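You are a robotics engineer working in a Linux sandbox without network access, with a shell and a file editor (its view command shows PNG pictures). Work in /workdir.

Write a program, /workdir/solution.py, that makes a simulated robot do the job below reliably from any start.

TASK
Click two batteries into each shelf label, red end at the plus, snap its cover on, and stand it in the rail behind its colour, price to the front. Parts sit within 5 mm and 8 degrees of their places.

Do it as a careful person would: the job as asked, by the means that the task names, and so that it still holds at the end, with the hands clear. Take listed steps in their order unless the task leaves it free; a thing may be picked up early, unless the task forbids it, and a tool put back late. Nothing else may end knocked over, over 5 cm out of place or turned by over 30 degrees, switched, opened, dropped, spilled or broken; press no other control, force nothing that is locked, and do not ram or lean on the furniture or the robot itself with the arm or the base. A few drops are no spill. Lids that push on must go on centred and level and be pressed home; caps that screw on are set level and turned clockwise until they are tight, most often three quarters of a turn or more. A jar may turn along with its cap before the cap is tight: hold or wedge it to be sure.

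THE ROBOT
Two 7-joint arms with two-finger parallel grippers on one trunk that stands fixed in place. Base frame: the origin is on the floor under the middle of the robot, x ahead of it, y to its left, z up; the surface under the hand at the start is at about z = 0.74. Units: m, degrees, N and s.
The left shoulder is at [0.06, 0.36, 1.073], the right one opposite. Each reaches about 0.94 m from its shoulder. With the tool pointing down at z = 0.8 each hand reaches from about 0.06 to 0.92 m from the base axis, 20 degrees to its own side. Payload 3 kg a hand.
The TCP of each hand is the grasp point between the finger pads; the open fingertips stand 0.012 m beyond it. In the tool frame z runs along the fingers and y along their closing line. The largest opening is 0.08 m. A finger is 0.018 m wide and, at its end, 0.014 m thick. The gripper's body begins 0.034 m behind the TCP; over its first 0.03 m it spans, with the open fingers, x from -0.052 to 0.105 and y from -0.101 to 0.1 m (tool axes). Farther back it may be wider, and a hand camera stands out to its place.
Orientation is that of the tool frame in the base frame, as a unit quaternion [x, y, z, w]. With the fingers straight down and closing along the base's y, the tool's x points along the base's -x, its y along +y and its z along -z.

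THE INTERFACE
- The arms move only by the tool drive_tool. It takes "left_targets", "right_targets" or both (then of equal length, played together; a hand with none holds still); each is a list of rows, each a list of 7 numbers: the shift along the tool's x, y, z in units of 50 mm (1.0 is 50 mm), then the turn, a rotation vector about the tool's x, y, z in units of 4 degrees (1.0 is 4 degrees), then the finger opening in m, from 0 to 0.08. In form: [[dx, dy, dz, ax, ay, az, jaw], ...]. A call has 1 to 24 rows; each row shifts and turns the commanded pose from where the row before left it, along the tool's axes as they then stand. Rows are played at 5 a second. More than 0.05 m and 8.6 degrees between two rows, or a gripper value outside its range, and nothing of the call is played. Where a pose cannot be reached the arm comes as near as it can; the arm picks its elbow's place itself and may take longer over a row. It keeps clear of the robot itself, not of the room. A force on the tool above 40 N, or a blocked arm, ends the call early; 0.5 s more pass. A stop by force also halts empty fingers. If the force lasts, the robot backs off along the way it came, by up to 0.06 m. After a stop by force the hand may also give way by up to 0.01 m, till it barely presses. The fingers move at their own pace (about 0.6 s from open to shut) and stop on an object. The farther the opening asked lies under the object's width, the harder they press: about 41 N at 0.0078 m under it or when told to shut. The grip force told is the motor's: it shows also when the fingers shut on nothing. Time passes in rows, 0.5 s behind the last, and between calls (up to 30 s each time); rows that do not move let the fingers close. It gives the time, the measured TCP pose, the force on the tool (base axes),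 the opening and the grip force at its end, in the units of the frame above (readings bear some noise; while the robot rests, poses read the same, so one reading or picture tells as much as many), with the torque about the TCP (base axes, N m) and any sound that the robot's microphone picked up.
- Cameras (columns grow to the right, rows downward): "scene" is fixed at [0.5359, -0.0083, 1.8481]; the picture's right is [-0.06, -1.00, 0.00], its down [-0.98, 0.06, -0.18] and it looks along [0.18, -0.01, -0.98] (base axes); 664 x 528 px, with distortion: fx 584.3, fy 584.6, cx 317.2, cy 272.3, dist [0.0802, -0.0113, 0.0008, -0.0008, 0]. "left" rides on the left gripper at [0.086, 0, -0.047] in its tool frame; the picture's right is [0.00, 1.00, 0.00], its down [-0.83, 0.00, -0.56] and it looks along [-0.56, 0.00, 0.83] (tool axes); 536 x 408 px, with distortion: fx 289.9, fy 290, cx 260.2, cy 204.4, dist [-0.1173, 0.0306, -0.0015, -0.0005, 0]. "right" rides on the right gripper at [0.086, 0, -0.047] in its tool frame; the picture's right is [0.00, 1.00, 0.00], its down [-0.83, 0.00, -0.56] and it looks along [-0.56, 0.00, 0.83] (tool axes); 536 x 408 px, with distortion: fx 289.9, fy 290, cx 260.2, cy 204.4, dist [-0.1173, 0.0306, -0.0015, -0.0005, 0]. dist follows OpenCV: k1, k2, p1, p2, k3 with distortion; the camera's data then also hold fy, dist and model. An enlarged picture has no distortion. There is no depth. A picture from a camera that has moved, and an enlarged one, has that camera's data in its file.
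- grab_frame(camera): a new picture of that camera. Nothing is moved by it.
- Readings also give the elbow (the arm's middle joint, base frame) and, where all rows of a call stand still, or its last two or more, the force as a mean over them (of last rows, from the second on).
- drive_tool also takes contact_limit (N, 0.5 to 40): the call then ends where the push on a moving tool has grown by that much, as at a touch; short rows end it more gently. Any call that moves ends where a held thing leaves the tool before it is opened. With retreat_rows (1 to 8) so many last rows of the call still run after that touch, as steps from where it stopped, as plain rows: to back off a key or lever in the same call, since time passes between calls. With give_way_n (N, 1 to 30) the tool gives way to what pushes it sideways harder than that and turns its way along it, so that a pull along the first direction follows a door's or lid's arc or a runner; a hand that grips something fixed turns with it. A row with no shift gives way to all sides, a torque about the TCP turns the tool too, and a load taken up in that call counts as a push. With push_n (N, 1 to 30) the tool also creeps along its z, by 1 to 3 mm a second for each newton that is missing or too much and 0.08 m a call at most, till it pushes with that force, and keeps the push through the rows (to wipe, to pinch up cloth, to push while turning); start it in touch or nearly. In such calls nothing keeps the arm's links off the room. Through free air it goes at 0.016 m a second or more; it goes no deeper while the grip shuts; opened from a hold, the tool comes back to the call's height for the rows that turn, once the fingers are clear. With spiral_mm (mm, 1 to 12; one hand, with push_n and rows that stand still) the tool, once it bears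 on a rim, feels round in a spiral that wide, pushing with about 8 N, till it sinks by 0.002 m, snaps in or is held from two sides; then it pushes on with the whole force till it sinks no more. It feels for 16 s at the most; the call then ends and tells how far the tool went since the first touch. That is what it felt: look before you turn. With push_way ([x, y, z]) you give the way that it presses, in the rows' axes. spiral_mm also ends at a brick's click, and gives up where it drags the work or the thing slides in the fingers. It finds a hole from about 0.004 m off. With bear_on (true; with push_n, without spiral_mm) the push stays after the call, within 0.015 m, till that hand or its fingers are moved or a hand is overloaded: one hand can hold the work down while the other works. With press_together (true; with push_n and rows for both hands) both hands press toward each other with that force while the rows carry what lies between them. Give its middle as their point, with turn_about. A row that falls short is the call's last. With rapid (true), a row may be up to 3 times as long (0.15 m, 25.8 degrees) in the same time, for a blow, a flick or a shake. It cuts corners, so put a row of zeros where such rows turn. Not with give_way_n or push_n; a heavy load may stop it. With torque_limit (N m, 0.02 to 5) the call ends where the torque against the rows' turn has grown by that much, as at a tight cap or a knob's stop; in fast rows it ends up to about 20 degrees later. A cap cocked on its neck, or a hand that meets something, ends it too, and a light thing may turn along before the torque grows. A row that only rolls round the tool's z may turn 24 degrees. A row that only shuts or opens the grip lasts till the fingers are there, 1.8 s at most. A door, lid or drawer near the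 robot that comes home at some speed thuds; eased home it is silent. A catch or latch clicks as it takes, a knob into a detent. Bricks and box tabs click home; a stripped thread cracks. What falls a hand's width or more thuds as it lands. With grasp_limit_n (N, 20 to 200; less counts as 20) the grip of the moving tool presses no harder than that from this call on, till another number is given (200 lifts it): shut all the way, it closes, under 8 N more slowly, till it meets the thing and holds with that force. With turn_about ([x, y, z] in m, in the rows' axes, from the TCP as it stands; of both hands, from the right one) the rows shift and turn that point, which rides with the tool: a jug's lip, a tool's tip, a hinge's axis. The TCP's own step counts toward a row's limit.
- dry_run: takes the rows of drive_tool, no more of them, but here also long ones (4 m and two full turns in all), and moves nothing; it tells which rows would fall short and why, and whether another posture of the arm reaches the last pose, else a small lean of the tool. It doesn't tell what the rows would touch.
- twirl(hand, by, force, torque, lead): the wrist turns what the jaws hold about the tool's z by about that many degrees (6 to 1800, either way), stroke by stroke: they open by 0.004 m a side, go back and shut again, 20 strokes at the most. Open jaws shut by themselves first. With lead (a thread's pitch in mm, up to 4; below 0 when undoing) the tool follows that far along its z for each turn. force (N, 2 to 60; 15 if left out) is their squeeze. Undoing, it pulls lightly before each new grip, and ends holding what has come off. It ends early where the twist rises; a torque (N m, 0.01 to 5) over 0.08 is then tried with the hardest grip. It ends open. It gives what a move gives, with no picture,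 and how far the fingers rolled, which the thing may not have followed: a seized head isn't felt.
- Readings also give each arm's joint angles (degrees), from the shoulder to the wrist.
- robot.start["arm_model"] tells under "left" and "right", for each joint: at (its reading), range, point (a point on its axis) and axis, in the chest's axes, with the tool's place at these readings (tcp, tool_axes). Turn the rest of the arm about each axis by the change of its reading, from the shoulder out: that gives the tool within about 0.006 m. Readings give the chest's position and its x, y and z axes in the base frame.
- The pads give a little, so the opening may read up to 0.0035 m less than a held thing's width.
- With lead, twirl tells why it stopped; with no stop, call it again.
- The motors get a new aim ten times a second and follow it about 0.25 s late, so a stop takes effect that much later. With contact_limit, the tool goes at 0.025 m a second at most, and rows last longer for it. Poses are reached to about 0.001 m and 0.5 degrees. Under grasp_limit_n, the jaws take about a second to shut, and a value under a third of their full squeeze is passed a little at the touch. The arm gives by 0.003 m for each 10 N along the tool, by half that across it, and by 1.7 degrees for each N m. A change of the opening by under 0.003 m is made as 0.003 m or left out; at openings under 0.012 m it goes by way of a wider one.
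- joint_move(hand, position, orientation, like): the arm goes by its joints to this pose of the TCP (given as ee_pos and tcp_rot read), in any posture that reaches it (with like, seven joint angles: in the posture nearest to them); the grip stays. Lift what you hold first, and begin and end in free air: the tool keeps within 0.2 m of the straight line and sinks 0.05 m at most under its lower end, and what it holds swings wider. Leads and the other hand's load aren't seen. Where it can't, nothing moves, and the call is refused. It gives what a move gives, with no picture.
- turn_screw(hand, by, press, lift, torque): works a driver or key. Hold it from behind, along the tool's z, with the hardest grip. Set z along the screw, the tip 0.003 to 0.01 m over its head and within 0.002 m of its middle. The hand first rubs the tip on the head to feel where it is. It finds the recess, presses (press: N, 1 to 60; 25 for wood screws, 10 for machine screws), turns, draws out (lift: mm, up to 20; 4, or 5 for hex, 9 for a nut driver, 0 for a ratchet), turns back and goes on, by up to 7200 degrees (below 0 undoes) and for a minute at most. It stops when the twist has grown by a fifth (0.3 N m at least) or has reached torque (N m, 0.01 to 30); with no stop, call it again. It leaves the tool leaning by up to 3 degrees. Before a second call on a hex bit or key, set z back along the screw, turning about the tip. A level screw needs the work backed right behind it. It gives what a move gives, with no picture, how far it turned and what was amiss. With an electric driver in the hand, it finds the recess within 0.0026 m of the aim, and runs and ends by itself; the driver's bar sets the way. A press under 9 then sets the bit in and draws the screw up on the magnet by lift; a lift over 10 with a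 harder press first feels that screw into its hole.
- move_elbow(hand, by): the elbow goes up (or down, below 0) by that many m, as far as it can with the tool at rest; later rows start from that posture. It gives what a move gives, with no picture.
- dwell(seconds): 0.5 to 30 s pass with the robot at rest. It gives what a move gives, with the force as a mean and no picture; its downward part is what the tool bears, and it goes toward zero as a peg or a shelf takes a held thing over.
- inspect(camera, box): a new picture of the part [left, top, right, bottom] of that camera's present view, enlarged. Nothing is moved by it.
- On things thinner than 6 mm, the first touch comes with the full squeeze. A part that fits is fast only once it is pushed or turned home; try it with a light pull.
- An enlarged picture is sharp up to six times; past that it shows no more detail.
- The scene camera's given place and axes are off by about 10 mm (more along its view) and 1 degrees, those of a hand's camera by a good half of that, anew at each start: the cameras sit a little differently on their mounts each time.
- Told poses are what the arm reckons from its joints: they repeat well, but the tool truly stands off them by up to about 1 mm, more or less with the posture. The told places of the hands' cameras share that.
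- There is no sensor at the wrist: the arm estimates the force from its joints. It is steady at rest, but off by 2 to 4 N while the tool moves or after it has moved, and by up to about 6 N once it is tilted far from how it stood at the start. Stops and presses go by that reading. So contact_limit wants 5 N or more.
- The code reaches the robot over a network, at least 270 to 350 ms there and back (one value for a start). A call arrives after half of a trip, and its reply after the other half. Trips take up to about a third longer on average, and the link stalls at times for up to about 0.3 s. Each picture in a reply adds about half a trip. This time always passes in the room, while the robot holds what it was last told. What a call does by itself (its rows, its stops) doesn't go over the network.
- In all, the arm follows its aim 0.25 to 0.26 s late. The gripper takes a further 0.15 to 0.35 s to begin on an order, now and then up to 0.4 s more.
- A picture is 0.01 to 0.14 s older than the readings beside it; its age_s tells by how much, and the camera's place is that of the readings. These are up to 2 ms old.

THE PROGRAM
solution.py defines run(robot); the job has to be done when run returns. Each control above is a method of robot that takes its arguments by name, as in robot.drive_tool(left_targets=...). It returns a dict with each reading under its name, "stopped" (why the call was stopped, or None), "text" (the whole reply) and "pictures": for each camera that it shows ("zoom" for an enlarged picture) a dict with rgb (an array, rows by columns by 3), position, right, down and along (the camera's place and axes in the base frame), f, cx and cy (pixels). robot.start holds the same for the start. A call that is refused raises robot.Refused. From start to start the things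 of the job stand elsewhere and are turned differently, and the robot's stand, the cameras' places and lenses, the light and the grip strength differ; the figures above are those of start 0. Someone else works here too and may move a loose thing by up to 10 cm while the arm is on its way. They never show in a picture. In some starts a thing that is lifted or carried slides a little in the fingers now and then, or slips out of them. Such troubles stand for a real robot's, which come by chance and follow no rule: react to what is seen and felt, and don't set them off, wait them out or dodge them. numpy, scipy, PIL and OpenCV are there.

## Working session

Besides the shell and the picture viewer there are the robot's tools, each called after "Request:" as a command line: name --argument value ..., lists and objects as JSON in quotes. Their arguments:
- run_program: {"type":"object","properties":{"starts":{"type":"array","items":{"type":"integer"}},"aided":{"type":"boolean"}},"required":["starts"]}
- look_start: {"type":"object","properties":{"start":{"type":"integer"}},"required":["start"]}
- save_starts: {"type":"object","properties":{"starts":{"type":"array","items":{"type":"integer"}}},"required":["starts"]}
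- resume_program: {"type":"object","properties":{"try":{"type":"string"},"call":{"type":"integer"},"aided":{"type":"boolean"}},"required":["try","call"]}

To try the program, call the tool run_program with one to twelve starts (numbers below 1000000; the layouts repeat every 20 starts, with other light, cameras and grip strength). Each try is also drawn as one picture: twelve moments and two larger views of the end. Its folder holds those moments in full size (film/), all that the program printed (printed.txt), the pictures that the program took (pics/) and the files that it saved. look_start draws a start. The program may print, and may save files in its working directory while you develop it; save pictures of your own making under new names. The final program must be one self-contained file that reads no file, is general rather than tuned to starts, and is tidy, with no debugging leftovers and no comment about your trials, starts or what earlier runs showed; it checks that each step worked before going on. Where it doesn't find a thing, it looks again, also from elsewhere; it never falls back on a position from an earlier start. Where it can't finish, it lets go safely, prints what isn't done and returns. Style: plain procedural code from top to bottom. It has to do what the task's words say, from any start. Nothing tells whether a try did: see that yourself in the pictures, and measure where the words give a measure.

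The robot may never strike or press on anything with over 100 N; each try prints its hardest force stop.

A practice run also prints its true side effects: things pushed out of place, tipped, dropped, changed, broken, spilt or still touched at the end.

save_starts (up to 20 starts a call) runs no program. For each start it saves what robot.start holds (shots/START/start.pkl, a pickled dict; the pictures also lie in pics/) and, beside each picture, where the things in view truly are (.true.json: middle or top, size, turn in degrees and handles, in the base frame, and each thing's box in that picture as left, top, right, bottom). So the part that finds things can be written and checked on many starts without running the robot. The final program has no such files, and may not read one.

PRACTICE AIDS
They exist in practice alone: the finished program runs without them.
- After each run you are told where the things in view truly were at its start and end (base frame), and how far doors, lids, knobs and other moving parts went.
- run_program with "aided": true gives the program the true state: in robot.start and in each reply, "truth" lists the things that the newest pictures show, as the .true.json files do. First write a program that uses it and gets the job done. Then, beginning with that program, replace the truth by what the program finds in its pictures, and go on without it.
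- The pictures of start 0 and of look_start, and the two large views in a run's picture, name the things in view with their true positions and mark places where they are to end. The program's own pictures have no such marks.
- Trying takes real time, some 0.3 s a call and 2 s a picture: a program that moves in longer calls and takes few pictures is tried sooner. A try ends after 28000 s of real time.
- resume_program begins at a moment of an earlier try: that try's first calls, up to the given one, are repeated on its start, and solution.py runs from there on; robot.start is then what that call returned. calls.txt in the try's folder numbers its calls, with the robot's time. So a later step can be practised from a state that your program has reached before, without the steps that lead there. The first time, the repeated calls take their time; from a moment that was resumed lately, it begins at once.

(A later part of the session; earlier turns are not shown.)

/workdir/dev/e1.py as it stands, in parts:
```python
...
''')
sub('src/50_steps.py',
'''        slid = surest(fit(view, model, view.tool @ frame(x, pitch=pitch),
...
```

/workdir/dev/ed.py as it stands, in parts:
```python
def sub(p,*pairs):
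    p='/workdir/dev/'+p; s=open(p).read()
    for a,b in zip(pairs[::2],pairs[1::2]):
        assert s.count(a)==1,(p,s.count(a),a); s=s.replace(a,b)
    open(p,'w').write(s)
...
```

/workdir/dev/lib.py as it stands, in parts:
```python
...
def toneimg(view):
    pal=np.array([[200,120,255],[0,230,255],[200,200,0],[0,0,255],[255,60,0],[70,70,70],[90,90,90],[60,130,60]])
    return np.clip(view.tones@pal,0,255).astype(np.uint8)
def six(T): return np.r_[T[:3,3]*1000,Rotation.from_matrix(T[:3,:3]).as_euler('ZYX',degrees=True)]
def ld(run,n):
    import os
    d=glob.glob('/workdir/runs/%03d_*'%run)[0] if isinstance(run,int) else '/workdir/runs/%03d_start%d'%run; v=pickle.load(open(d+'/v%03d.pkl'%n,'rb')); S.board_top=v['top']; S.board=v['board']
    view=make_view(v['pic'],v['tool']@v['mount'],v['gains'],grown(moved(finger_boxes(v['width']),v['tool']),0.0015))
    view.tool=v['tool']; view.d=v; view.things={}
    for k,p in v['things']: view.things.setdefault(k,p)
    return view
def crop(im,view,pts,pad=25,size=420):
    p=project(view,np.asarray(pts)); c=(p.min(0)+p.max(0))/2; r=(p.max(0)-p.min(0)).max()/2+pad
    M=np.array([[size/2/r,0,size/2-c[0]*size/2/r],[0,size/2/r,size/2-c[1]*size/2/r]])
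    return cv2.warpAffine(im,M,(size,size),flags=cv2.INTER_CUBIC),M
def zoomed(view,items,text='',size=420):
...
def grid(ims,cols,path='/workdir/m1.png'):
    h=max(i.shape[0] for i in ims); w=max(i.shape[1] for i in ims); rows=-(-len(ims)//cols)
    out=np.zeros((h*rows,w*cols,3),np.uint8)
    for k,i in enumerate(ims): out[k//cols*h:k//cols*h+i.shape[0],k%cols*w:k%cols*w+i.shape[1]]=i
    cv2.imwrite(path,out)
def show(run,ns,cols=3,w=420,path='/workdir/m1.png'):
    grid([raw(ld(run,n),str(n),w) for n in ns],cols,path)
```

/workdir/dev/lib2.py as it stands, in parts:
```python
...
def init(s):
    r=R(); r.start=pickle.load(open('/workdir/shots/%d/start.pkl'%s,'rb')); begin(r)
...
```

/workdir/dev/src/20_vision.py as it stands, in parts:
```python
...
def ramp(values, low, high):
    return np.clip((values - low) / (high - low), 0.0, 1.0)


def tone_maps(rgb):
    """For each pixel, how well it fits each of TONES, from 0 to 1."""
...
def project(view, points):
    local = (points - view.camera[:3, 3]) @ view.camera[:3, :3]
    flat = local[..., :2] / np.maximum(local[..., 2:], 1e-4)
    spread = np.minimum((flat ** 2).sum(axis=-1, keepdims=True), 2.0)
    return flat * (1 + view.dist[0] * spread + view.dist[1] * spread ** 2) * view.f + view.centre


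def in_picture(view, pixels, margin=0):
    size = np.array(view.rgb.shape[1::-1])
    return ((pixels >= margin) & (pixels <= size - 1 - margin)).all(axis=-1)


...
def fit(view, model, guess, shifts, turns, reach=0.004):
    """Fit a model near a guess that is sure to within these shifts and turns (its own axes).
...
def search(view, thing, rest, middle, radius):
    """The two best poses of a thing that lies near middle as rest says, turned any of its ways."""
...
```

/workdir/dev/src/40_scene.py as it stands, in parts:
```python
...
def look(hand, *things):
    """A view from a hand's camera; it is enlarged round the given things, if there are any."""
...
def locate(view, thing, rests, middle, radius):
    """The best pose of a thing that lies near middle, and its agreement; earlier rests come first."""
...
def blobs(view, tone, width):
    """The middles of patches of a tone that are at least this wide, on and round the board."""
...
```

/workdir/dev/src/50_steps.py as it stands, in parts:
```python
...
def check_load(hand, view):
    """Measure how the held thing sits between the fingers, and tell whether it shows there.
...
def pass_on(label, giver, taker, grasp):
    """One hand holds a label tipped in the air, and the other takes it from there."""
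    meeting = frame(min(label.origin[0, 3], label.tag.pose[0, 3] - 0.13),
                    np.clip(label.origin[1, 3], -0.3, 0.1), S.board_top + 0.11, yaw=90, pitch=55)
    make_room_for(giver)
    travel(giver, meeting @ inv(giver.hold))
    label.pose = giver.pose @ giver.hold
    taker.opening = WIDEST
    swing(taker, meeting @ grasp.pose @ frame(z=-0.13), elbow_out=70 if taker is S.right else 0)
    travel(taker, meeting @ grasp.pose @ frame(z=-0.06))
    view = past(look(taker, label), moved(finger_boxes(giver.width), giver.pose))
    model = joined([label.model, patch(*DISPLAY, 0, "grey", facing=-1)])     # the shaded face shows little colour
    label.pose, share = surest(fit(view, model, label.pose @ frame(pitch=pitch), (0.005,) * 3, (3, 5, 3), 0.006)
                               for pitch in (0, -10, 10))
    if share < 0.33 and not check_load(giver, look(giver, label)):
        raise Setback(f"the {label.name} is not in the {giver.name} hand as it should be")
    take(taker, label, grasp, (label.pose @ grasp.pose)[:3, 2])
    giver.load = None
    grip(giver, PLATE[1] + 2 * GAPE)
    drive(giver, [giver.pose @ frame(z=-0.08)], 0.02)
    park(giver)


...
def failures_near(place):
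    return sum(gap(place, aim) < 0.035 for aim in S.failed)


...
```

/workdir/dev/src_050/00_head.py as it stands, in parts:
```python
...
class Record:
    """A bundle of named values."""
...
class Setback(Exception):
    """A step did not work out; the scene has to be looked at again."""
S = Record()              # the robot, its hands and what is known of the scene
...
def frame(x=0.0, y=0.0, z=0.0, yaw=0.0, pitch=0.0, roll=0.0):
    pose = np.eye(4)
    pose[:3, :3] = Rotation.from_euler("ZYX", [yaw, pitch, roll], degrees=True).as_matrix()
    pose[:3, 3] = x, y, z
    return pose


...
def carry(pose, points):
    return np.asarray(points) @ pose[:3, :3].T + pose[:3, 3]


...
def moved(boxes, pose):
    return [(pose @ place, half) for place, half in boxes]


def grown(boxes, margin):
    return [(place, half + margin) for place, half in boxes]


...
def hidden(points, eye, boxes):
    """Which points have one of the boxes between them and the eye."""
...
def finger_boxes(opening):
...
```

```bash
cd /workdir; grep -m3 -B9 "teal label is not in the right hand" runs/054_start172/log.txt | grep -v "inspect\|press z" | cut -c1-220; grep -m2 -B9 "teal label is not in the left hand" runs/054_start172/log.txt | grep -v "inspect\|press z" | cut -c1-220; cat dev/lib2.py
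```

```text
[513 1026s]   load teal label change [-0.2  0.1  0.  -0.  -0.4 -0. ] [ 822.7 -245.4  823.7   61.4   89.8   61.4] err [-0.8 -0.4 -1.3] trueyaw 90.0 tilt 90 [0.53, 0.52, 0.37, 0.37] w 0.0589
[513 1026s]   pass right -> left
[515 1036s]   * joint_move [] None []
[515 1036s]   swung left [-48.  59.  72. 121.   0.  24. -84.]
[517 1037s] look 118 left q [-37.  63.  67. 117.  -1.  18. -84.]
[518 1037s] look 119 right q [-50.  81.  74. 116. -50.  32. -51.]
[518 1037s]   load teal label change [-0.  0.  0.  0.  0.  0.] [625.4 -51.6 857.7  90.2  55.3   0.4] err [ 0.4 -0.4 -0. ] trueyaw 180.0 tilt 56 [0.12, 0.24, 0.12, 0.1] w 0.0589
[518 1037s] !! SETBACK the teal label is not in the right hand as it should be [0.22, 0.22, 0.12, 0.24, 0.12, 0.1]
--
[523 1055s]   * joint_move [] None []
[523 1055s]   swung left [-21. -25.  10. 158.   6.  48. -16.]
[525 1060s]   * joint_move [] None []
[525 1060s]   swung left [-48.  58.  72. 121.   1.  24. -85.]
[527 1062s] look 121 left q [-37.  62.  67. 117.   0.  18. -84.]
[528 1062s] look 122 right q [-50.  81.  74. 116. -49.  32. -53.]
[528 1062s]   load teal label change [-0.  0.  0.  0.  0.  0.] [624.3 -50.7 857.3  90.1  54.8  -0.2] err [ 0.3 -0.6 -0.3] trueyaw -180.0 tilt 55 [0.09, 0.19, 0.12, 0.08] w 0.0589
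[528 1062s] !! SETBACK the teal label is not in the right hand as it should be [0.19, 0.19, 0.09, 0.19, 0.12, 0.08]
--
[533 1078s]   * joint_move [] None []
[533 1078s]   swung left [-21. -25.  10. 158.   6.  48. -15.]
[535 1084s]   * joint_move [] None []
[535 1084s]   swung left [-48.  59.  72. 121.   0.  24. -85.]
[537 1085s] look 124 left q [-37.  63.  67. 117.  -0.  18. -84.]
[538 1085s] look 125 right q [-50.  81.  74. 116. -49.  31. -52.]
[538 1085s]   load teal label change [-0.  0.  0.  0.  0.  0.] [625.1 -51.4 857.3  89.5  54.9  -0.3] err [ 0.1 -0.2 -0.4] trueyaw 180.0 tilt 55 [0.21, 0.22, 0.11, 0.1] w 0.0589
[538 1085s] !! SETBACK the teal label is not in the right hand as it should be [0.22, 0.23, 0.21, 0.22, 0.11, 0.1]
[381 741s]   way left margin 1.00 grasp [  3.    0.   17.2  -0.    0.  180. ] seat [660.3 -50.5 747.5  90.5   0.    0. ]
[381 741s]   pass left -> right
[383 749s]   * joint_move [] None []
[383 749s]   swung right [-61.  81.  84. 113. -42.  47. -59.]
[385 750s] look 86 right q [-54.  82.  79. 112. -45.  39. -57.]
[386 750s] look 87 left q [-22.  62.  58. 103.  17.  20. -96.]
[386 750s]   load teal label change [0. 0. 0. 0. 0. 0.] [660.9 -48.2 858.1  89.6  55.3  -0.6] err [-0.2 -0.1 -0.7] trueyaw -180.0 tilt 55 [0.09, 0.0, 0.0, 0.04] w 0.0586
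[386 750s] !! SETBACK the teal label is not in the left hand as it should be [0.1, 0.11, 0.09, 0.0, 0.0, 0.04]
--
[426 844s]   way left margin 1.00 grasp [  3.    0.   17.2  -0.    0.  180. ] seat [661.3 -49.4 747.5  90.6   0.   -0. ]
[426 844s]   pass left -> right
[428 852s]   * joint_move [] None []
[428 852s]   swung right [-61.  81.  84. 113. -42.  46. -59.]
[430 854s] look 99 right q [-54.  82.  79. 112. -45.  39. -57.]
[431 854s] look 100 left q [-23.  65.  59. 103.  10.  20. -92.]
[431 854s]   load teal label change [0. 0. 0. 0. 0. 0.] [660.5 -48.  857.3  89.7  55.   -0.3] err [-0.5  0.1 -0.4] trueyaw -180.0 tilt 55 [0.11, 0.0, 0.0, 0.09] w 0.0589
[431 854s] !! SETBACK the teal label is not in the left hand as it should be [0.09, 0.13, 0.11, 0.0, 0.0, 0.09]
exec(open('lib.py').read())
class R: pass
def init(s):
    r=R(); r.start=pickle.load(open('/workdir/shots/%d/start.pkl'%s,'rb')); begin(r)
def offline(run,ns,ref,state={},cal=True):
    init(run[1]%20); views=[]
    for n in ns:
        v=ld(run,n); v.hand=getattr(S,v.d['hand']); v.hand.mount=v.d['mount']; views.append(v)
    if cal:
        for n in range(ref,ref+30):
            v=ld(run,n); getattr(S,v.d['hand']).mount=v.d['mount']
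    else: S.board_top=0.748
    for v in views: v.camera=v.tool@v.hand.mount
    for l in S.labels:
        if l.tone in state: equip(l,*state[l.tone][:2]); l.done=state[l.tone][2]
    t=time.time(); find_board(views); read_scene(views)
    print(run,ns,'cal' if cal else 'raw','%.1fs'%(time.time()-t),S.orders[0] if len(S.orders)==1 else 'open','batt',len(S.batteries),'labels',[l.pose is not None for l in S.labels],'covers',[six(c.pose)[:4].round().tolist() for c in S.covers],'rail',six(S.labels[1].tag.pose)[:4])
import re
def prep(run,n,state={}):
    init(run[1]%20); v=ld(run,n)
    for l in S.labels:
        l.pose=v.things.get(l.name); l.tag.pose=v.things.get(l.tag.name)
        if l.tone in state: equip(l,*state[l.tone])
    return v
def test(v,t):
    t0=time.time(); g=six(t.pose)
    try: sight(v,t); print(g,'->',six(t.pose),'%.2f %.1fs'%(agreement(v,t.model,t.pose),time.time()-t0))
    except Setback as e: print(g,e)
    name={'battery':'battery','cover':'battery cover'}.get(t.kind,'shelf label')
    tr=min([x for x in v.d['truth'] if x['name']==name],key=lambda x:norm(np.array(x['centre'])-t.pose[:3,3])); print('   truth',tr['centre'],tr['yaw'],tr['tilt'])
def near(v,k,xy): return min([p for kk,p in v.d['things'] if kk==k],key=lambda p:norm(p[:2,3]-xy))
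import json
def fromrun(d,n,calrun,hand,width):
    "a view from the pics folder of a final-build try, with the mount of a dev run on the same start"
    f=glob.glob('/workdir/runs/%s/pics/%03d_*.png'%(d,n))[0]; j=json.load(open(f[:-4]+'.json')); j['rgb']=cv2.imread(f)[:,:,::-1].copy()
    vs=[ld(calrun,k) for k in range(1,34)]; first=[v for v in vs if v.d['hand']==hand][0]; last=[v for v in vs if v.d['hand']==hand][-1]
    tool=camera_pose(j)@inv(first.d['mount'])
    view=make_view(j,tool@last.d['mount'],last.d['gains'],grown(moved(finger_boxes(width),tool),0.0015)); view.tool=tool; view.d=dict(pic=j); view.things=last.things
    return view
```

```bash
cd /workdir/dev; PYTHONPATH=. python3 - <<'E'
from ed import *
sub('src/50_steps.py',
"""    if share < 0.33 and not check_load(giver, look(giver, label)):
        raise Setback(f"the {label.name} is not in the {giver.name} hand as it should be")
""",
"""    if share < 0.33 and not check_load(giver, look(giver, label)) and not failures_near(meeting):
        S.aim = meeting
        raise Setback(f"the {label.name} does not show in the {giver.name} hand")
""",
'''    """One hand holds a label tipped in the air, and the other takes it from there."""
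''',
'''    """One hand holds a label tipped in the air, and the other takes it from there.

    If neither camera shows the label, the pass is begun anew; the second time it is found by touch.
    """
''')
E
cd /workdir; awk 'NR>=393 && NR<=452' runs/054_start162/log.txt | grep -v "inspect\|press z" | cut -c1-170; cat dev/lib.py
```

```text
[368 774s] !! SETBACK forced jam [1.0, 0.99]
[368 774s] == recover 
[370 776s] look 74 right q [ -4.  59.  30.  70. -41.  45.  36.]
[370 776s]   load teal label change [ 0.1  0.  -0.2 -0.1 -0.4 -0. ] [ 823.9 -145.4  823.8  -35.2   89.7  -35.6] err [ 0.4 -0.3  0.8] trueyaw 91.0 tilt 90 [0.87] w 0.0589
[370 776s]   pass right -> left
[372 785s]   * joint_move [] None []
[372 785s]   swung left [-47.  62.  71. 114.  -3.  30. -84.]
[374 786s] look 75 left q [-37.  65.  66. 110.  -4.  23. -83.]
[375 786s] look 76 right q [-43.  80.  73. 107. -42.  32. -58.]
[375 786s]   load teal label change [ 0.2  0.1  0.  -0.  -0.1 -0. ] [662.3 -32.2 859.1  90.4  54.8   0.3] err [ 0.3 -0.   0.5] trueyaw -180.0 tilt 55 [0.23, 0.33, 0.22, 0
[375 786s]   take [662.3 -32.2 859.1  90.4  54.8   0.3] err [ 0.3 -0.   0.5] trueyaw -180.0 tilt 55 [0.33, 0.22, 0.2]
[379 795s]   feel short -1.4 off [-0.1 -0.1  1.4  0.2  0.  -0.5] F 2.5
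[380 797s]   closed to 0.0586
[380 797s]   closed left teal label 0.0586
[384 811s]   * joint_move [] None []
[384 811s]   swung right [ 12. -27. -24. 157. -14.  49.   0.]
[388 818s]   feel short 0.4 off [ 0.1 -0.8 -0.4 -0.2 -0.2  0. ] F 1.0
[391 825s] == survey 
[393 828s] look 77 left q [ -5.  10.  17. 126.  -5.  44.   0.]
[395 831s] look 78 left q [ 11.  25.  24. 106. -12.  52.  26.]
[398 838s] look 79 right q [ 26.  11.  -9. 124.   3.  45.  29.]
[400 841s] look 80 right q [  9.  10. -19. 127.   4.  44.   2.]
[400 841s] scene board [[565.0, 900.0], [-475.0, 375.0]] 
      yellow label [822.5 -49.4 797.8  -0.3] 
      teal label [661.7 -30.1 747.8  89.9] 
      pink tag [801.   45.7 760.3  -0.3] 
      yellow tag [800.5 -49.3 760.3  -0.3] 
      teal tag [ 799.9 -144.3  760.3   -0.3] 
      battery [809.1 206.7 761.   88.3] 
      battery [810.1 309.6 761.  -87.9] 
      cover [ 821.1 -308.6  747.8    0. ]
[400 841s] == look_closer 
[402 868s] look 81 right q [ 28.  38.   1.  97.  -1.  44. -19.]
[402 868s]   sight teal label [661.8 -30.5 747.8  90.1   0.   -0. ] err [-0.2  0.5  0.3] trueyaw 180.0 tilt 0 [0.98, 0.94]
[404 871s] look 82 right q [  7.  53.  -5.  71.   5.  56. -23.]
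[404 871s]   sight cover [ 823.4 -309.4  747.8    0.3   -0.     0. ] err [ 0.4  0.6 -0.2] trueyaw -90.0 tilt 0 [0.99, 0.99]
[407 879s] look 83 left q [ 5. 53.  9. 71. -9. 56. 24.]
[407 879s]   sight battery [811.8 209.1 761.   90.   -0.    0. ] err [-1.2 -0.9  0. ] trueyaw 90.0 tilt 11 [0.95, 0.95]
[409 882s] look 84 left q [-1. 50.  7. 76. -7. 54. 24.]
[409 882s]   sight battery [812. 310. 761. -90.  -0.  -0.] err [-1. -0.  0.] trueyaw -90.0 tilt 11 [0.98, 0.98]
[409 882s] == take_by_the_head teal label
[411 887s] look 85 left q [ 13.  54.  28.  79. -28.  54. -41.]
[411 887s]   sight teal label [661.1 -31.3 747.8  89.8  -0.   -0. ] err [-0.9 -0.3  0.3] trueyaw 180.0 tilt 0 [0.85, 0.86]
[415 893s]   feel short 0.4 off [-0.2 -0.7 -0.4 -0.  -0.   0.2] F 0.6
[416 895s]   closed to 0.0586
[416 895s]   closed left teal label 0.0586
[417 897s]   way left margin 1.00 grasp [  3.    0.   17.2  -0.    0.  180. ] seat [661.8 -30.5 747.8  90.1   0.   -0. ]
[417 897s]   pass left -> right
[419 904s]   * joint_move [] None []
[419 904s]   swung right [-60.  82.  83. 113. -39.  43. -62.]
[421 906s] look 86 right q [-52.  83.  78. 111. -42.  36. -60.]
import glob,sys,pickle,time
sys.path.insert(0,'/workdir/dev')
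from mont import mont
for _f in sorted(glob.glob('/workdir/dev/src/*.py')): exec(compile(open(_f).read(),_f,'exec'))
np.set_printoptions(precision=2,suppress=True,linewidth=170)
def overlay(view,items,text=''):
    im=np.clip(255*(np.clip(view.rgb,0,255)/255)**0.8,0,255).astype(np.uint8)[:,:,::-1].copy()
    for model,pose in items:
        m=match_edges(view,model,pose,0.001)
        if m is None: continue
        ok=m.found&(np.abs(misfit(view,m,pose))<2.5)
        for p,o in zip(project(view,carry(pose,m.points)),ok):
            cv2.circle(im,(int(p[0]*16),int(p[1]*16)),20,(0,255,0) if o else (0,0,255),-1,cv2.LINE_AA,4)
    cv2.putText(im,text,(4,16),0,0.55,(0,255,255),1,cv2.LINE_AA)
    return im
def toneimg(view):
    pal=np.array([[200,120,255],[0,230,255],[200,200,0],[0,0,255],[255,60,0],[70,70,70],[90,90,90],[60,130,60]])
    return np.clip(view.tones@pal,0,255).astype(np.uint8)
def six(T): return np.r_[T[:3,3]*1000,Rotation.from_matrix(T[:3,:3]).as_euler('ZYX',degrees=True)]
def ld(run,n):
    import os
    d=glob.glob('/workdir/runs/%03d_*'%run)[0] if isinstance(run,int) else '/workdir/runs/%03d_start%d'%run; v=pickle.load(open(d+'/v%03d.pkl'%n,'rb')); S.board_top=v['top']; S.board=v['board']
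    view=make_view(v['pic'],v['tool']@v['mount'],v['gains'],grown(moved(finger_boxes(v['width']),v['tool']),0.0015))
    view.tool=v['tool']; view.d=v; view.things={}
    for k,p in v['things']: view.things.setdefault(k,p)
    return view
def crop(im,view,pts,pad=25,size=420):
    p=project(view,np.asarray(pts)); c=(p.min(0)+p.max(0))/2; r=(p.max(0)-p.min(0)).max()/2+pad
    M=np.array([[size/2/r,0,size/2-c[0]*size/2/r],[0,size/2/r,size/2-c[1]*size/2/r]])
    return cv2.warpAffine(im,M,(size,size),flags=cv2.INTER_CUBIC),M
def zoomed(view,items,text='',size=420):
    im=np.clip(255*(np.clip(view.d['pic']['rgb'],0,255)/255)**0.8,0,255).astype(np.uint8)[:,:,::-1].copy()
    im,M=crop(im,view,np.vstack([carry(p,m.edges['point']) for m,p in items]),12,size)
    for model,pose in items:
        m=match_edges(view,model,pose,0.001)
        if m is None: continue
        ok=m.found&(np.abs(misfit(view,m,pose))<2.5)
        for p,o in zip(project(view,carry(pose,m.points))@M[:,:2].T+M[:,2],ok):
            cv2.circle(im,(int(p[0]*16),int(p[1]*16)),18,(0,255,0) if o else (0,0,255),-1,cv2.LINE_AA,4)
    cv2.putText(im,text,(4,16),0,0.55,(0,255,255),1,cv2.LINE_AA)
    return im

def raw(view,text='',w=536):
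    im=np.clip(255*(np.clip(view.d['pic']['rgb'],0,255)/255)**0.8,0,255).astype(np.uint8)[:,:,::-1].copy()
    k=min(w/im.shape[1],w*408/536/im.shape[0]); im=cv2.resize(im,None,fx=k,fy=k,interpolation=cv2.INTER_AREA)
    out=np.zeros((int(w*408/536)+1,w+1,3),np.uint8); out[:im.shape[0],:im.shape[1]]=im
    cv2.putText(out,text,(4,16),0,0.55,(0,255,255),1,cv2.LINE_AA); return out
def grid(ims,cols,path='/workdir/m1.png'):
    h=max(i.shape[0] for i in ims); w=max(i.shape[1] for i in ims); rows=-(-len(ims)//cols)
    out=np.zeros((h*rows,w*cols,3),np.uint8)
    for k,i in enumerate(ims): out[k//cols*h:k//cols*h+i.shape[0],k%cols*w:k%cols*w+i.shape[1]]=i
    cv2.imwrite(path,out)
def show(run,ns,cols=3,w=420,path='/workdir/m1.png'):
    grid([raw(ld(run,n),str(n),w) for n in ns],cols,path)
```

```bash
cd /workdir/dev; cat > t62.py <<'E'
exec(open('lib2.py').read())
run=(54,162)
show(run,[77,78,79,80],2,536)
init(2)
l=S.labels[0]
for n in (79,80,92,93):
    v=ld(run,n)
    bl=blobs(v,'pink',0.008); print(n,'blobs',np.round(bl,3).tolist())
    for b in bl:
        r=locate(v,l,l.rests,b,0.04); print('   ',None if r[0] is None else six(r[0]),r[1])
E
python3 t62.py
```

```text
79 blobs [[0.651, -0.17], [0.805, 0.062], [0.805, 0.032], [0.693, -0.178], [0.657, -0.142]]
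    None 0.0
    [801.45  53.61 747.82 179.01  -0.    -0.  ] 0.44144144144144143
    None 0.0
    None 0.0
    None 0.0
80 blobs []
92 blobs [[0.651, -0.172], [0.805, 0.034], [0.693, -0.178], [0.807, 0.062], [0.657, -0.144]]
    None 0.0
    None 0.0
    None 0.0
    None 0.0
    None 0.0
93 blobs [[0.659, -0.165], [0.677, -0.201], [0.647, -0.191], [0.693, -0.177]]
    [ 677.01 -164.19  747.82   67.3     0.     -0.  ] 0.8011695906432749
    [ 677.01 -164.19  747.82   67.3    -0.     -0.  ] 0.8070175438596491
    [ 677.01 -164.19  747.82   67.3     0.     -0.  ] 0.8011695906432749
    [ 677.01 -164.19  747.82   67.3     0.     -0.  ] 0.8070175438596491
```

View /workdir/m1.png

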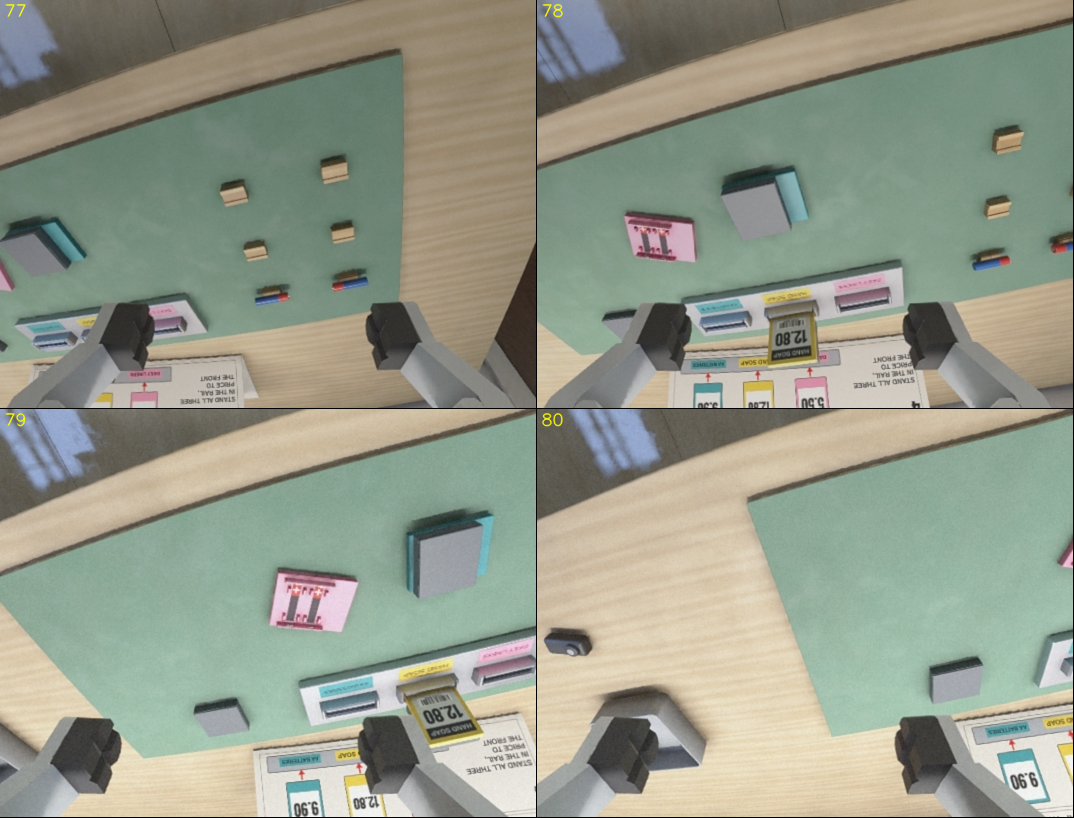

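```bash
cd /workdir/dev; cat > t62.py <<'E'
exec(open('lib2.py').read())
run=(54,162)
init(2)
l=S.labels[0]
true=frame(0.678,-0.1636,0.7478,67.3)
ims=[]
for n in (78,79,92,93):
    v=ld(run,n)
    f=fit(v,l.model,true,(0.01,0.01,0.006),(6,6,8)); print(n,six(f[0]),f[1],[six(p).round() for p in search(v,l,frame(),true[:3,3],0.04)])
    ims.append(zoomed(v,[(l.model,f[0])],str(n),300))
    ims.append(crop(toneimg(v),v,carry(true,l.model.edges['point']),12,300)[0])
    p=project(v,carry(true,[[0.028,0,0.008],[0.028,0.015,0.008],[0.028,-0.015,0.008],[-0.03,0,0.008]])).astype(int)
    for x,y in p: print('   ',v.rgb[y,x].round(),v.tones[y,x].round(2))
grid(ims,4)
E
python3 t62.py
```

```text
78 [ 679.29 -165.1   746.55   67.47   -0.24    3.24] 0.3900709219858156 [array([ 677., -164.,  748.,   66.,    0.,    0.]), array([ 678., -161.,  748., -114.,    0.,    0.])]
    [185. 163. 183.] [0.  0.  0.  0.  0.  1.  0.5 0. ]
    [184. 161. 181.] [0.   0.   0.   0.   0.   1.   0.41 0.  ]
    [186. 165. 185.] [0.   0.   0.   0.   0.   1.   0.57 0.  ]
    [184. 157. 179.] [0.   0.   0.   0.   0.   1.   0.28 0.  ]
79 [ 681.42 -162.9   742.47   67.71   -1.42    5.26] 0.3525641025641026 []
    [215. 202. 221.] [0.   0.   0.   0.   0.   1.   0.92 0.  ]
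    [211. 200. 219.] [0. 0. 0. 0. 0. 1. 1. 0.]
    [212. 198. 218.] [0.   0.   0.   0.   0.   1.   0.92 0.  ]
    [212. 200. 219.] [0. 0. 0. 0. 0. 1. 1. 0.]
92 [ 680.34 -164.23  744.19   67.97   -1.03    5.24] 0.3236994219653179 []
    [203. 194. 211.] [0. 0. 0. 0. 0. 1. 1. 0.]
    [202. 193. 210.] [0. 0. 0. 0. 0. 1. 1. 0.]
    [200. 190. 208.] [0. 0. 0. 0. 0. 1. 1. 0.]
    [200. 193. 208.] [0. 0. 0. 0. 0. 1. 1. 0.]
93 [ 676.45 -165.36  748.9    67.25    0.33   -0.13] 0.8128654970760234 [array([ 677., -164.,  748.,   66.,    0.,    0.]), array([ 671., -177.,  748., -114.,    0.,    0.])]
    [224. 189. 216.] [0.88 0.   0.   0.   0.   0.37 0.07 0.  ]
    [223. 186. 214.] [0.94 0.   0.   0.   0.   0.35 0.05 0.  ]
    [220. 189. 217.] [0.63 0.   0.   0.   0.   0.59 0.28 0.  ]
    [220. 187. 214.] [0.75 0.   0.   0.   0.   0.5  0.13 0.  ]
```

View /workdir/m1.png

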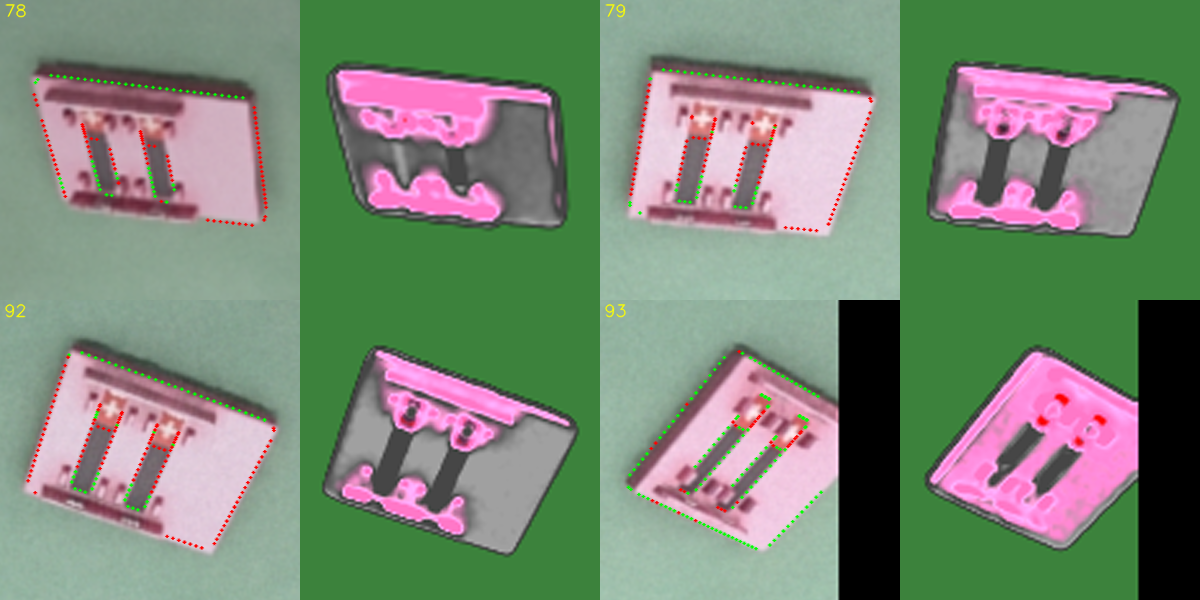

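```bash
cd /workdir/dev; cat > t63.py <<'E'
exec(open('lib2.py').read())
from multiprocessing import Pool
import os
def one(d):
    out=[]
    for f in sorted(glob.glob(d+'/v*.pkl')):
        try: v=pickle.load(open(f,'rb'))
        except Exception: continue
        if not v.get('truth') or v['gains'] is None: continue
        pic=v['pic']
        rgb=cv2.GaussianBlur(pic['rgb'].astype(np.float32),(0,0),0.8); rgb*=v['gains']**(1-ramp(rgb.max(axis=2,keepdims=True),235,252))
        view=Record(rgb=rgb,camera=v['tool']@v['mount'],f=pic['f'],centre=np.array([pic['cx'],pic['cy']]),dist=np.array(pic.get('dist',(0,0))[:2]))
        bl=grown(moved(finger_boxes(v['width']),v['tool']),0.006)
        for name,pose in v['things']:
            if name not in('pink label','cover','yellow label','teal label') or pose is None or pose[2,2]<0.99 or pose[2,3]>0.752: continue
            tn='battery cover' if name=='cover' else 'shelf label'
            ts=[t for t in v['truth'] if t['name']==tn and norm(np.array(t['centre'][:2])-pose[:2,3])<0.004 and t['centre'][2]<0.76]
            if not ts: continue
            pts=carry(pose,[[0,0,0.014],[0.01,0.01,0.014],[-0.01,-0.01,0.014]] if name=='cover' else [[0.031,0,0.008],[0.031,0.015,0.008],[0.031,-0.015,0.008]])
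            if name!='cover' and (view.camera[:3,3]-pts[0])@pose[:3,0]<-0.5*(view.camera[2,3]-0.756): continue
            px=project(view,pts)
            if not in_picture(view,px,6).all() or hidden(pts,view.camera[:3,3],bl).any() or v['hold'] is not None: continue
            c=np.median([rgb[int(y)-1:int(y)+2,int(x)-1:int(x)+2].mean(axis=(0,1)) for x,y in px],axis=0)
            out.append((os.path.basename(d),os.path.basename(f),name,c))
    return out
ds=[d for d in sorted(glob.glob('/workdir/runs/0[3-5]*')) if glob.glob(d+'/v001.pkl')]
with Pool(4) as p: rows=sum(p.map(one,ds),[])
pickle.dump(rows,open('rows63.pkl','wb')); print(len(ds),len(rows))
E
time python3 t63.py; nproc; python3 -c "import matplotlib; print(matplotlib.__version__)"
```

```text
85 4183
2
real	1m30.749s
user	2m37.518s
sys	0m11.067s
Traceback (most recent call last):
  File "<string>", line 1, in <module>
    import matplotlib; print(matplotlib.__version__)
    ^^^^^^^^^^^^^^^^^
ModuleNotFoundError: No module named 'matplotlib'
```

```bash
cd /workdir/dev; cat > t64.py <<'E'
exec(open('lib2.py').read())
rows=pickle.load(open('rows63.pkl','rb'))
C=np.array([r[3] for r in rows],np.float32); names=np.array([r[2] for r in rows])
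T=np.array([tone_maps(c.reshape(1,1,3))[0,0] for c in C])
peak=C.max(1)+6; green=(C[:,1]-(C[:,0]+C[:,2])/2)/peak; warm=(C[:,0]-C[:,2])/peak
import collections
for n,k in (('pink label',0),('yellow label',1),('teal label',2),('cover',6)):
    m=names==n; bad=m&(T[:,k]<0.5)
    print(n,m.sum(),'weak',bad.sum(),collections.Counter(rows[i][0] for i in np.nonzero(bad)[0]).most_common(12))
im=np.full((640,1240,3),255,np.uint8)
for c,n,p,g,w,t in zip(C,names,peak,green,warm,T):
    if n in('pink label','cover'):
        col=(200,0,255) if n!='cover' else (90,90,90)
        if n!='cover' and t[0]<0.5: col=(0,0,255)
        cv2.circle(im,(int(p*2.2),int(100-g*1500)),2,col,-1)
        cv2.circle(im,(int(820+w*900),int(100-g*1500)),2,col,-1)
for g in (0,-0.05,-0.1,-0.15,-0.2): cv2.line(im,(0,int(100-g*1500)),(1240,int(100-g*1500)),(200,200,200)); cv2.putText(im,str(g),(2,int(100-g*1500)),0,0.4,(0,0,0))
for p in (100,150,200,250): cv2.putText(im,str(p),(int(p*2.2),630),0,0.4,(0,0,0))
for w in (-0.1,0,0.1,0.2,0.3): cv2.putText(im,str(w),(int(820+w*900),630),0,0.4,(0,0,0))
cv2.imwrite('/workdir/m1.png',im)
E
python3 t64.py
```

```text
pink label 872 weak 7 [('054_start162', 2), ('048_start162', 1), ('048_start172', 1), ('049_start169', 1), ('053_start172', 1), ('054_start172', 1)]
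yellow label 819 weak 18 [('043_start80', 6), ('030_start34', 5), ('039_start39', 2), ('040_start48', 2), ('043_start71', 2), ('039_start48', 1)]
teal label 826 weak 4 [('043_start72', 3), ('033_start30', 1)]
cover 1666 weak 8 [('054_start88', 2), ('053_start1004', 1), ('053_start172', 1), ('053_start85', 1), ('054_start1004', 1), ('054_start162', 1), ('054_start172', 1)]
```

View /workdir/m1.png

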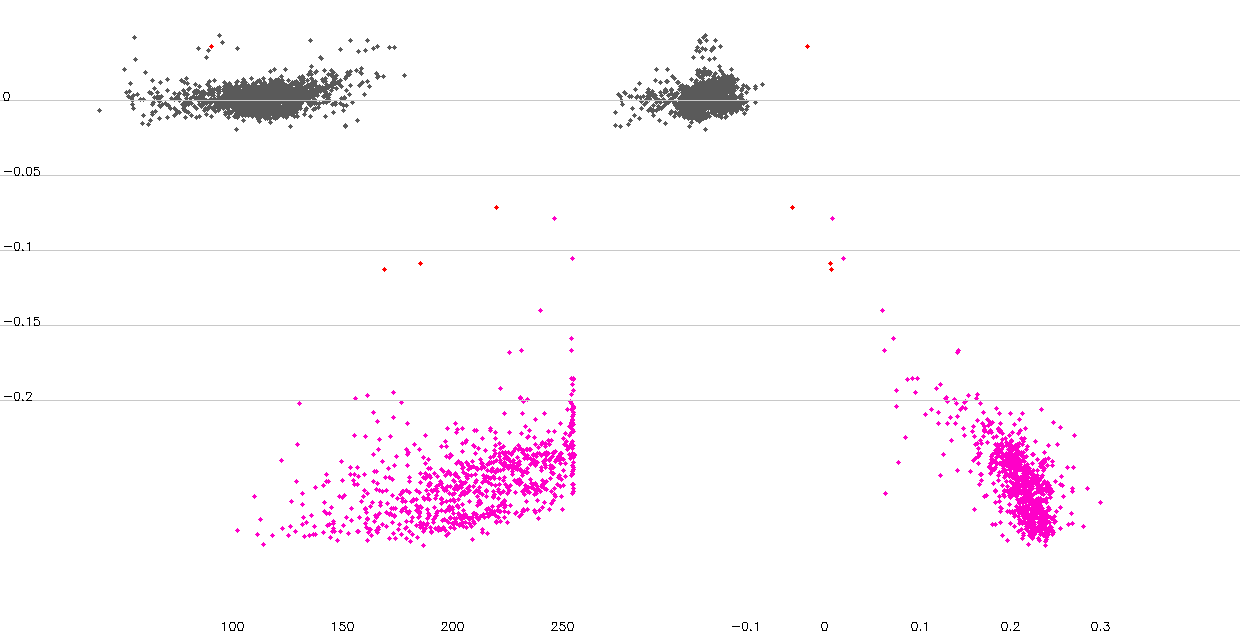

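```bash
cd /workdir/dev; cat > t65.py <<'E'
exec(open('lib2.py').read())
rows=pickle.load(open('rows63.pkl','rb'))
k={'pink label':0,'yellow label':1,'teal label':2,'cover':6}
for r in rows:
    t=tone_maps(r[3].astype(np.float32).reshape(1,1,3))[0,0]
    if t[k[r[2]]]<0.5: print(r[0],r[1],r[2],r[3].round(),t.round(1))
E
python3 t65.py; cat reg.py; ls -t t5*.py t6*.py | head; sed -n 1,60p t52.py
```

```text
030_start34 v013.pkl yellow label [50. 67. 56.] [0. 0. 0. 0. 0. 0. 0. 1.]
030_start34 v016.pkl yellow label [50. 68. 59.] [0. 0. 0. 0. 0. 0. 0. 1.]
030_start34 v023.pkl yellow label [ 62.  86. 122.] [0. 0. 0. 0. 1. 0. 0. 0.]
030_start34 v029.pkl yellow label [41. 46. 80.] [0. 0. 0. 0. 1. 0. 0. 0.]
030_start34 v036.pkl yellow label [45. 47. 85.] [0.  0.  0.  0.  0.9 0.  0.  0. ]
033_start30 v039.pkl teal label [ 71. 127. 113.] [0. 0. 0. 0. 0. 0. 0. 1.]
039_start39 v012.pkl yellow label [60. 78. 65.] [0. 0. 0. 0. 0. 0. 0. 1.]
039_start39 v013.pkl yellow label [51. 58. 39.] [0. 0. 0. 0. 0. 0. 0. 0.]
039_start48 v015.pkl yellow label [50. 62. 45.] [0.  0.  0.  0.  0.  0.  0.  0.1]
040_start48 v013.pkl yellow label [53. 66. 50.] [0. 0. 0. 0. 0. 0. 0. 1.]
040_start48 v015.pkl yellow label [56. 72. 57.] [0. 0. 0. 0. 0. 0. 0. 1.]
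043_start71 v074.pkl yellow label [117. 122. 127.] [0. 0. 0. 0. 0. 1. 1. 0.]
043_start71 v075.pkl yellow label [104. 110. 116.] [0. 0. 0. 0. 0. 1. 1. 0.]
043_start72 v052.pkl teal label [ 47. 113.  90.] [0. 0. 0. 0. 0. 0. 0. 1.]
043_start72 v064.pkl teal label [43. 88. 64.] [0. 0. 0. 0. 0. 0. 0. 1.]
043_start72 v090.pkl teal label [174. 153.  50.] [0. 1. 0. 0. 0. 0. 0. 0.]
043_start80 v043.pkl yellow label [103.  90.  56.] [0.  0.4 0.  0.  0.  0.  0.  0. ]
043_start80 v044.pkl yellow label [63. 78. 81.] [0. 0. 0. 0. 0. 1. 0. 0.]
043_start80 v049.pkl yellow label [64. 70. 62.] [0.  0.  0.  0.  0.  0.7 0.  0.1]
043_start80 v053.pkl yellow label [88. 77. 82.] [0. 0. 0. 0. 0. 1. 0. 0.]
043_start80 v064.pkl yellow label [ 49.  73. 107.] [0. 0. 0. 0. 1. 0. 0. 0.]
043_start80 v068.pkl yellow label [45. 79. 98.] [0.  0.  0.9 0.  0.  0.  0.  0. ]
048_start162 v018.pkl pink label [169. 148. 166.] [0.  0.  0.  0.  0.  1.  0.5 0. ]
048_start172 v009.pkl pink label [72. 95. 84.] [0. 0. 0. 0. 0. 0. 0. 1.]
049_start169 v018.pkl pink label [61. 78. 69.] [0. 0. 0. 0. 0. 0. 0. 1.]
053_start1004 v036.pkl cover [78. 69. 23.] [0. 1. 0. 0. 0. 0. 0. 0.]
053_start172 v009.pkl pink label [73. 96. 86.] [0. 0. 0. 0. 0. 0. 0. 1.]
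053_start172 v072.pkl cover [105.  91.  33.] [0. 1. 0. 0. 0. 0. 0. 0.]
053_start85 v059.pkl cover [102.  91.  28.] [0. 1. 0. 0. 0. 0. 0. 0.]
054_start1004 v051.pkl cover [95. 83. 30.] [0. 1. 0. 0. 0. 0. 0. 0.]
054_start162 v036.pkl cover [107.  98.  36.] [0. 1. 0. 0. 0. 0. 0. 0.]
054_start162 v078.pkl pink label [185. 163. 183.] [0.  0.  0.  0.  0.  1.  0.5 0. ]
054_start162 v079.pkl pink label [213. 200. 220.] [0. 0. 0. 0. 0. 1. 1. 0.]
054_start172 v009.pkl pink label [86. 90. 87.] [0.  0.  0.  0.  0.  1.  0.6 0. ]
054_start172 v051.pkl cover [109.  97.  33.] [0. 1. 0. 0. 0. 0. 0. 0.]
054_start88 v036.pkl cover [74. 66. 20.] [0. 1. 0. 0. 0. 0. 0. 0.]
054_start88 v075.pkl cover [43. 83. 88.] [0. 0. 1. 0. 0. 0. 0. 0.]
# regression of shares at true poses over saved views
exec(open('lib.py').read())
import os, multiprocessing as mp
def one(d):
    run=(int(d.split('/')[-1][:3]),int(d.split('start')[1])); out=[]; m={}
    N=len(glob.glob(d+'/v*.pkl'))
    for k in range(17,min(N,60)):
        x=pickle.load(open(d+'/v%03d.pkl'%k,'rb')); m[x['hand']]=x['mount']; top=x['top']
    for n in range(1,min(N,75)):
        v=ld(run,n); v.camera=v.tool@m.get(v.d['hand'],v.d['mount']); S.board_top=top; tr=v.d['truth']
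        kind='far' if 'dist' in v.d['pic'] and np.any(v.dist) else 'near'
        if v.d['hold'] is not None: continue
        for t in tr:
            c=np.array(t['centre'])
            if not in_picture(v,project(v,c+np.array([[0.035,0.035,0],[-0.035,-0.035,0],[0.035,-0.035,0],[-0.035,0.035,0]])*(0.5 if t['name']=='battery' else 1)),5).all(): continue
            if hidden(c[None],v.camera[:3,3],grown(v.blockers,0.02))[0]: continue
            if t['name']=='shelf label' and c[2]<0.757 and t['tilt']==0:
                T=frame(*c[:2],top,t['yaw']-90); near=[u for u in tr if norm(np.array(u['centre'])[:2]-c[:2])<0.035]
                cov=any(u['name']=='battery cover' for u in near); filled=[b for b in (0,1) if any(u['name']=='battery' and norm(np.array(u['centre'])-(T@battery_seat(b))[:3,3])<0.004 for u in near)]
                col=COLOURS[np.argmax([tones_at(v,project(v,carry(T,[(x,y,0.008) for x in (0.028,-0.036) for y in (-0.02,0,0.02)])))[:,k].sum() for k in range(3)])]
                f=fit(v,label_model(col,filled,cov),T,(0.005,0.005,0),(0,0,5),0.004); out.append((kind,col+('+c' if cov else ''),run,n,f[1]))
            if t['name']=='battery cover' and c[2]<0.757:
                f=surest(fit(v,cover_top_model(),frame(*c[:2],top,t['yaw']+a),(0.005,0.005,0),(0,0,5),0.004) for a in (90,)); out.append((kind,'cover',run,n,f[1]))
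            if t['name']=='battery' and 0.76<c[2]<0.762 and not any(u['name']=='shelf label' and norm(np.array(u['centre'])-c)<0.04 for u in tr):
                f=fit(v,battery_model(),frame(*c[:2],top+CRADLE_AXIS,t['yaw']),(0.005,0.005,0),(0,0,5),0.004); out.append((kind,'battery',run,n,f[1]))
    return out
if __name__=='__main__':
    ds=sorted(sum([glob.glob('/workdir/runs/%03d_*'%int(a)) for a in sys.argv[1:]],[]))
    with mp.Pool(min(8,os.cpu_count())) as p: R=sum(p.map(one,ds),[])
    for key in sorted({r[:2] for r in R}):
        x=sorted([r for r in R if r[:2]==key],key=lambda r:r[4]); s=np.array([r[4] for r in x])
        print(key,len(s),'p0 p2 p10 p50',np.percentile(s,(0,2,10,50)),'<.65:',(s<0.65).sum(),[(r[2],r[3]) for r in x[:4]])
t65.py
t64.py
t63.py
t62.py
t61.py
t60.py
t51.py
t59.py
t55.py
t57.py
exec(open('lib2.py').read())
import os
rows={}
for f in sorted(glob.glob('/workdir/runs/0[34]*_start*/log.txt')):
    s=int(f.split('start')[1].split('/')[0])
    for l in open(f):
        m=re.search(r'calibrated (\w+) \[(.*?)\]',l)
        if m: rows[(s,m.group(1))]=[float(x) for x in m.group(2).split()]
a=np.array(list(rows.values())); print(len(a),a.mean(0),a.std(0))
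d=a[:,:3]-(86,0,-47); al=d@np.array([-0.56,0,0.83]); dn=d@np.array([-0.83,0,-0.56])
print('along',al.std(),np.sort(al)[[0,1,2,-3,-2,-1]],'down',dn.std(),np.abs(dn).max(),'right',d[:,1].std(),np.abs(d[:,1]).max())
print(np.abs(a[:,3:]-a[:,3:].mean(0)).max(0))
for n in (11,16,22,29):
    v=ld((48,162),n); p=frame(0.686,0.06,0.748)
    if n<27: p=frame(0.689,0.057,0.745)
    px=project(v,carry(p,[(0.03,0,0.008),(0.02,0.02,0.008),(-0.008,0,0.008),(-0.034,0,0.008),(0.06,0,0)])).round().astype(int)
    c=v.rgb[px[:,1],px[:,0]]; h=cv2.cvtColor(c[None],cv2.COLOR_RGB2HSV)[0]
    print(n,v.d['gains']); print(np.c_[c,h[:,0],(c.max(1)-c.min(1))/(c.max(1)+6)])
```

```bash
cd /workdir/dev; sed -i "s|    for key in sorted({r\[:2\] for r in R}):|    pickle.dump(R,open(os.environ.get('OUT','/tmp/reg.pkl'),'wb'))\n    for key in sorted({r[:2] for r in R}):|" reg.py; time OUT=/tmp/reg_old.pkl python3 reg.py 48 49 54
```

```text
('far', 'battery') 230 p0 p2 p10 p50 [0.67 0.77 0.8  0.91] <.65: 0 [((48, 162), 17), ((48, 177), 10), ((48, 177), 37), ((54, 172), 1)]
('far', 'cover') 128 p0 p2 p10 p50 [0.14 0.2  0.47 1.  ] <.65: 14 [((48, 177), 21), ((48, 177), 22), ((48, 177), 4), ((48, 177), 31)]
('far', 'pink') 75 p0 p2 p10 p50 [0.12 0.2  0.35 0.82] <.65: 12 [((48, 177), 40), ((48, 177), 13), ((48, 177), 12), ((48, 177), 39)]
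('far', 'teal') 96 p0 p2 p10 p50 [0.21 0.32 0.63 0.76] <.65: 16 [((48, 177), 39), ((48, 177), 12), ((48, 177), 30), ((48, 177), 3)]
('far', 'yellow') 65 p0 p2 p10 p50 [0.68 0.71 0.77 0.86] <.65: 0 [((48, 177), 29), ((48, 177), 11), ((48, 177), 2), ((48, 177), 38)]
('far', 'yellow+c') 7 p0 p2 p10 p50 [0.63 0.64 0.67 0.77] <.65: 1 [((54, 162), 39), ((49, 182), 33), ((54, 162), 40), ((49, 182), 34)]
('near', 'battery') 303 p0 p2 p10 p50 [0.   0.   0.46 0.94] <.65: 45 [((48, 161), 47), ((48, 165), 67), ((48, 168), 32), ((48, 168), 32)]
('near', 'cover') 93 p0 p2 p10 p50 [0.   0.   0.98 1.  ] <.65: 6 [((54, 1004), 51), ((54, 162), 36), ((54, 172), 51), ((54, 88), 36)]
('near', 'pink') 298 p0 p2 p10 p50 [0.1  0.22 0.71 0.98] <.65: 27 [((48, 177), 24), ((48, 177), 33), ((48, 177), 26), ((48, 177), 44)]
('near', 'pink+c') 40 p0 p2 p10 p50 [0.87 0.87 0.88 0.99] <.65: 0 [((49, 166), 66), ((49, 167), 66), ((48, 164), 65), ((48, 164), 66)]
('near', 'teal') 150 p0 p2 p10 p50 [0.66 0.71 0.73 0.95] <.65: 0 [((48, 160), 39), ((48, 160), 43), ((49, 166), 39), ((48, 168), 39)]
('near', 'teal+c') 75 p0 p2 p10 p50 [0.8  0.83 0.85 0.99] <.65: 0 [((49, 182), 63), ((49, 177), 49), ((48, 161), 64), ((48, 172), 60)]
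('near', 'yellow') 292 p0 p2 p10 p50 [0.54 0.69 0.75 0.98] <.65: 3 [((48, 160), 25), ((48, 161), 25), ((49, 166), 25), ((48, 165), 42)]
('near', 'yellow+c') 91 p0 p2 p10 p50 [0.83 0.85 0.88 1.  ] <.65: 0 [((49, 162), 30), ((54, 162), 44), ((49, 162), 31), ((48, 162), 51)]
real	1m39.578s
user	2m57.159s
sys	0m1.471s
```

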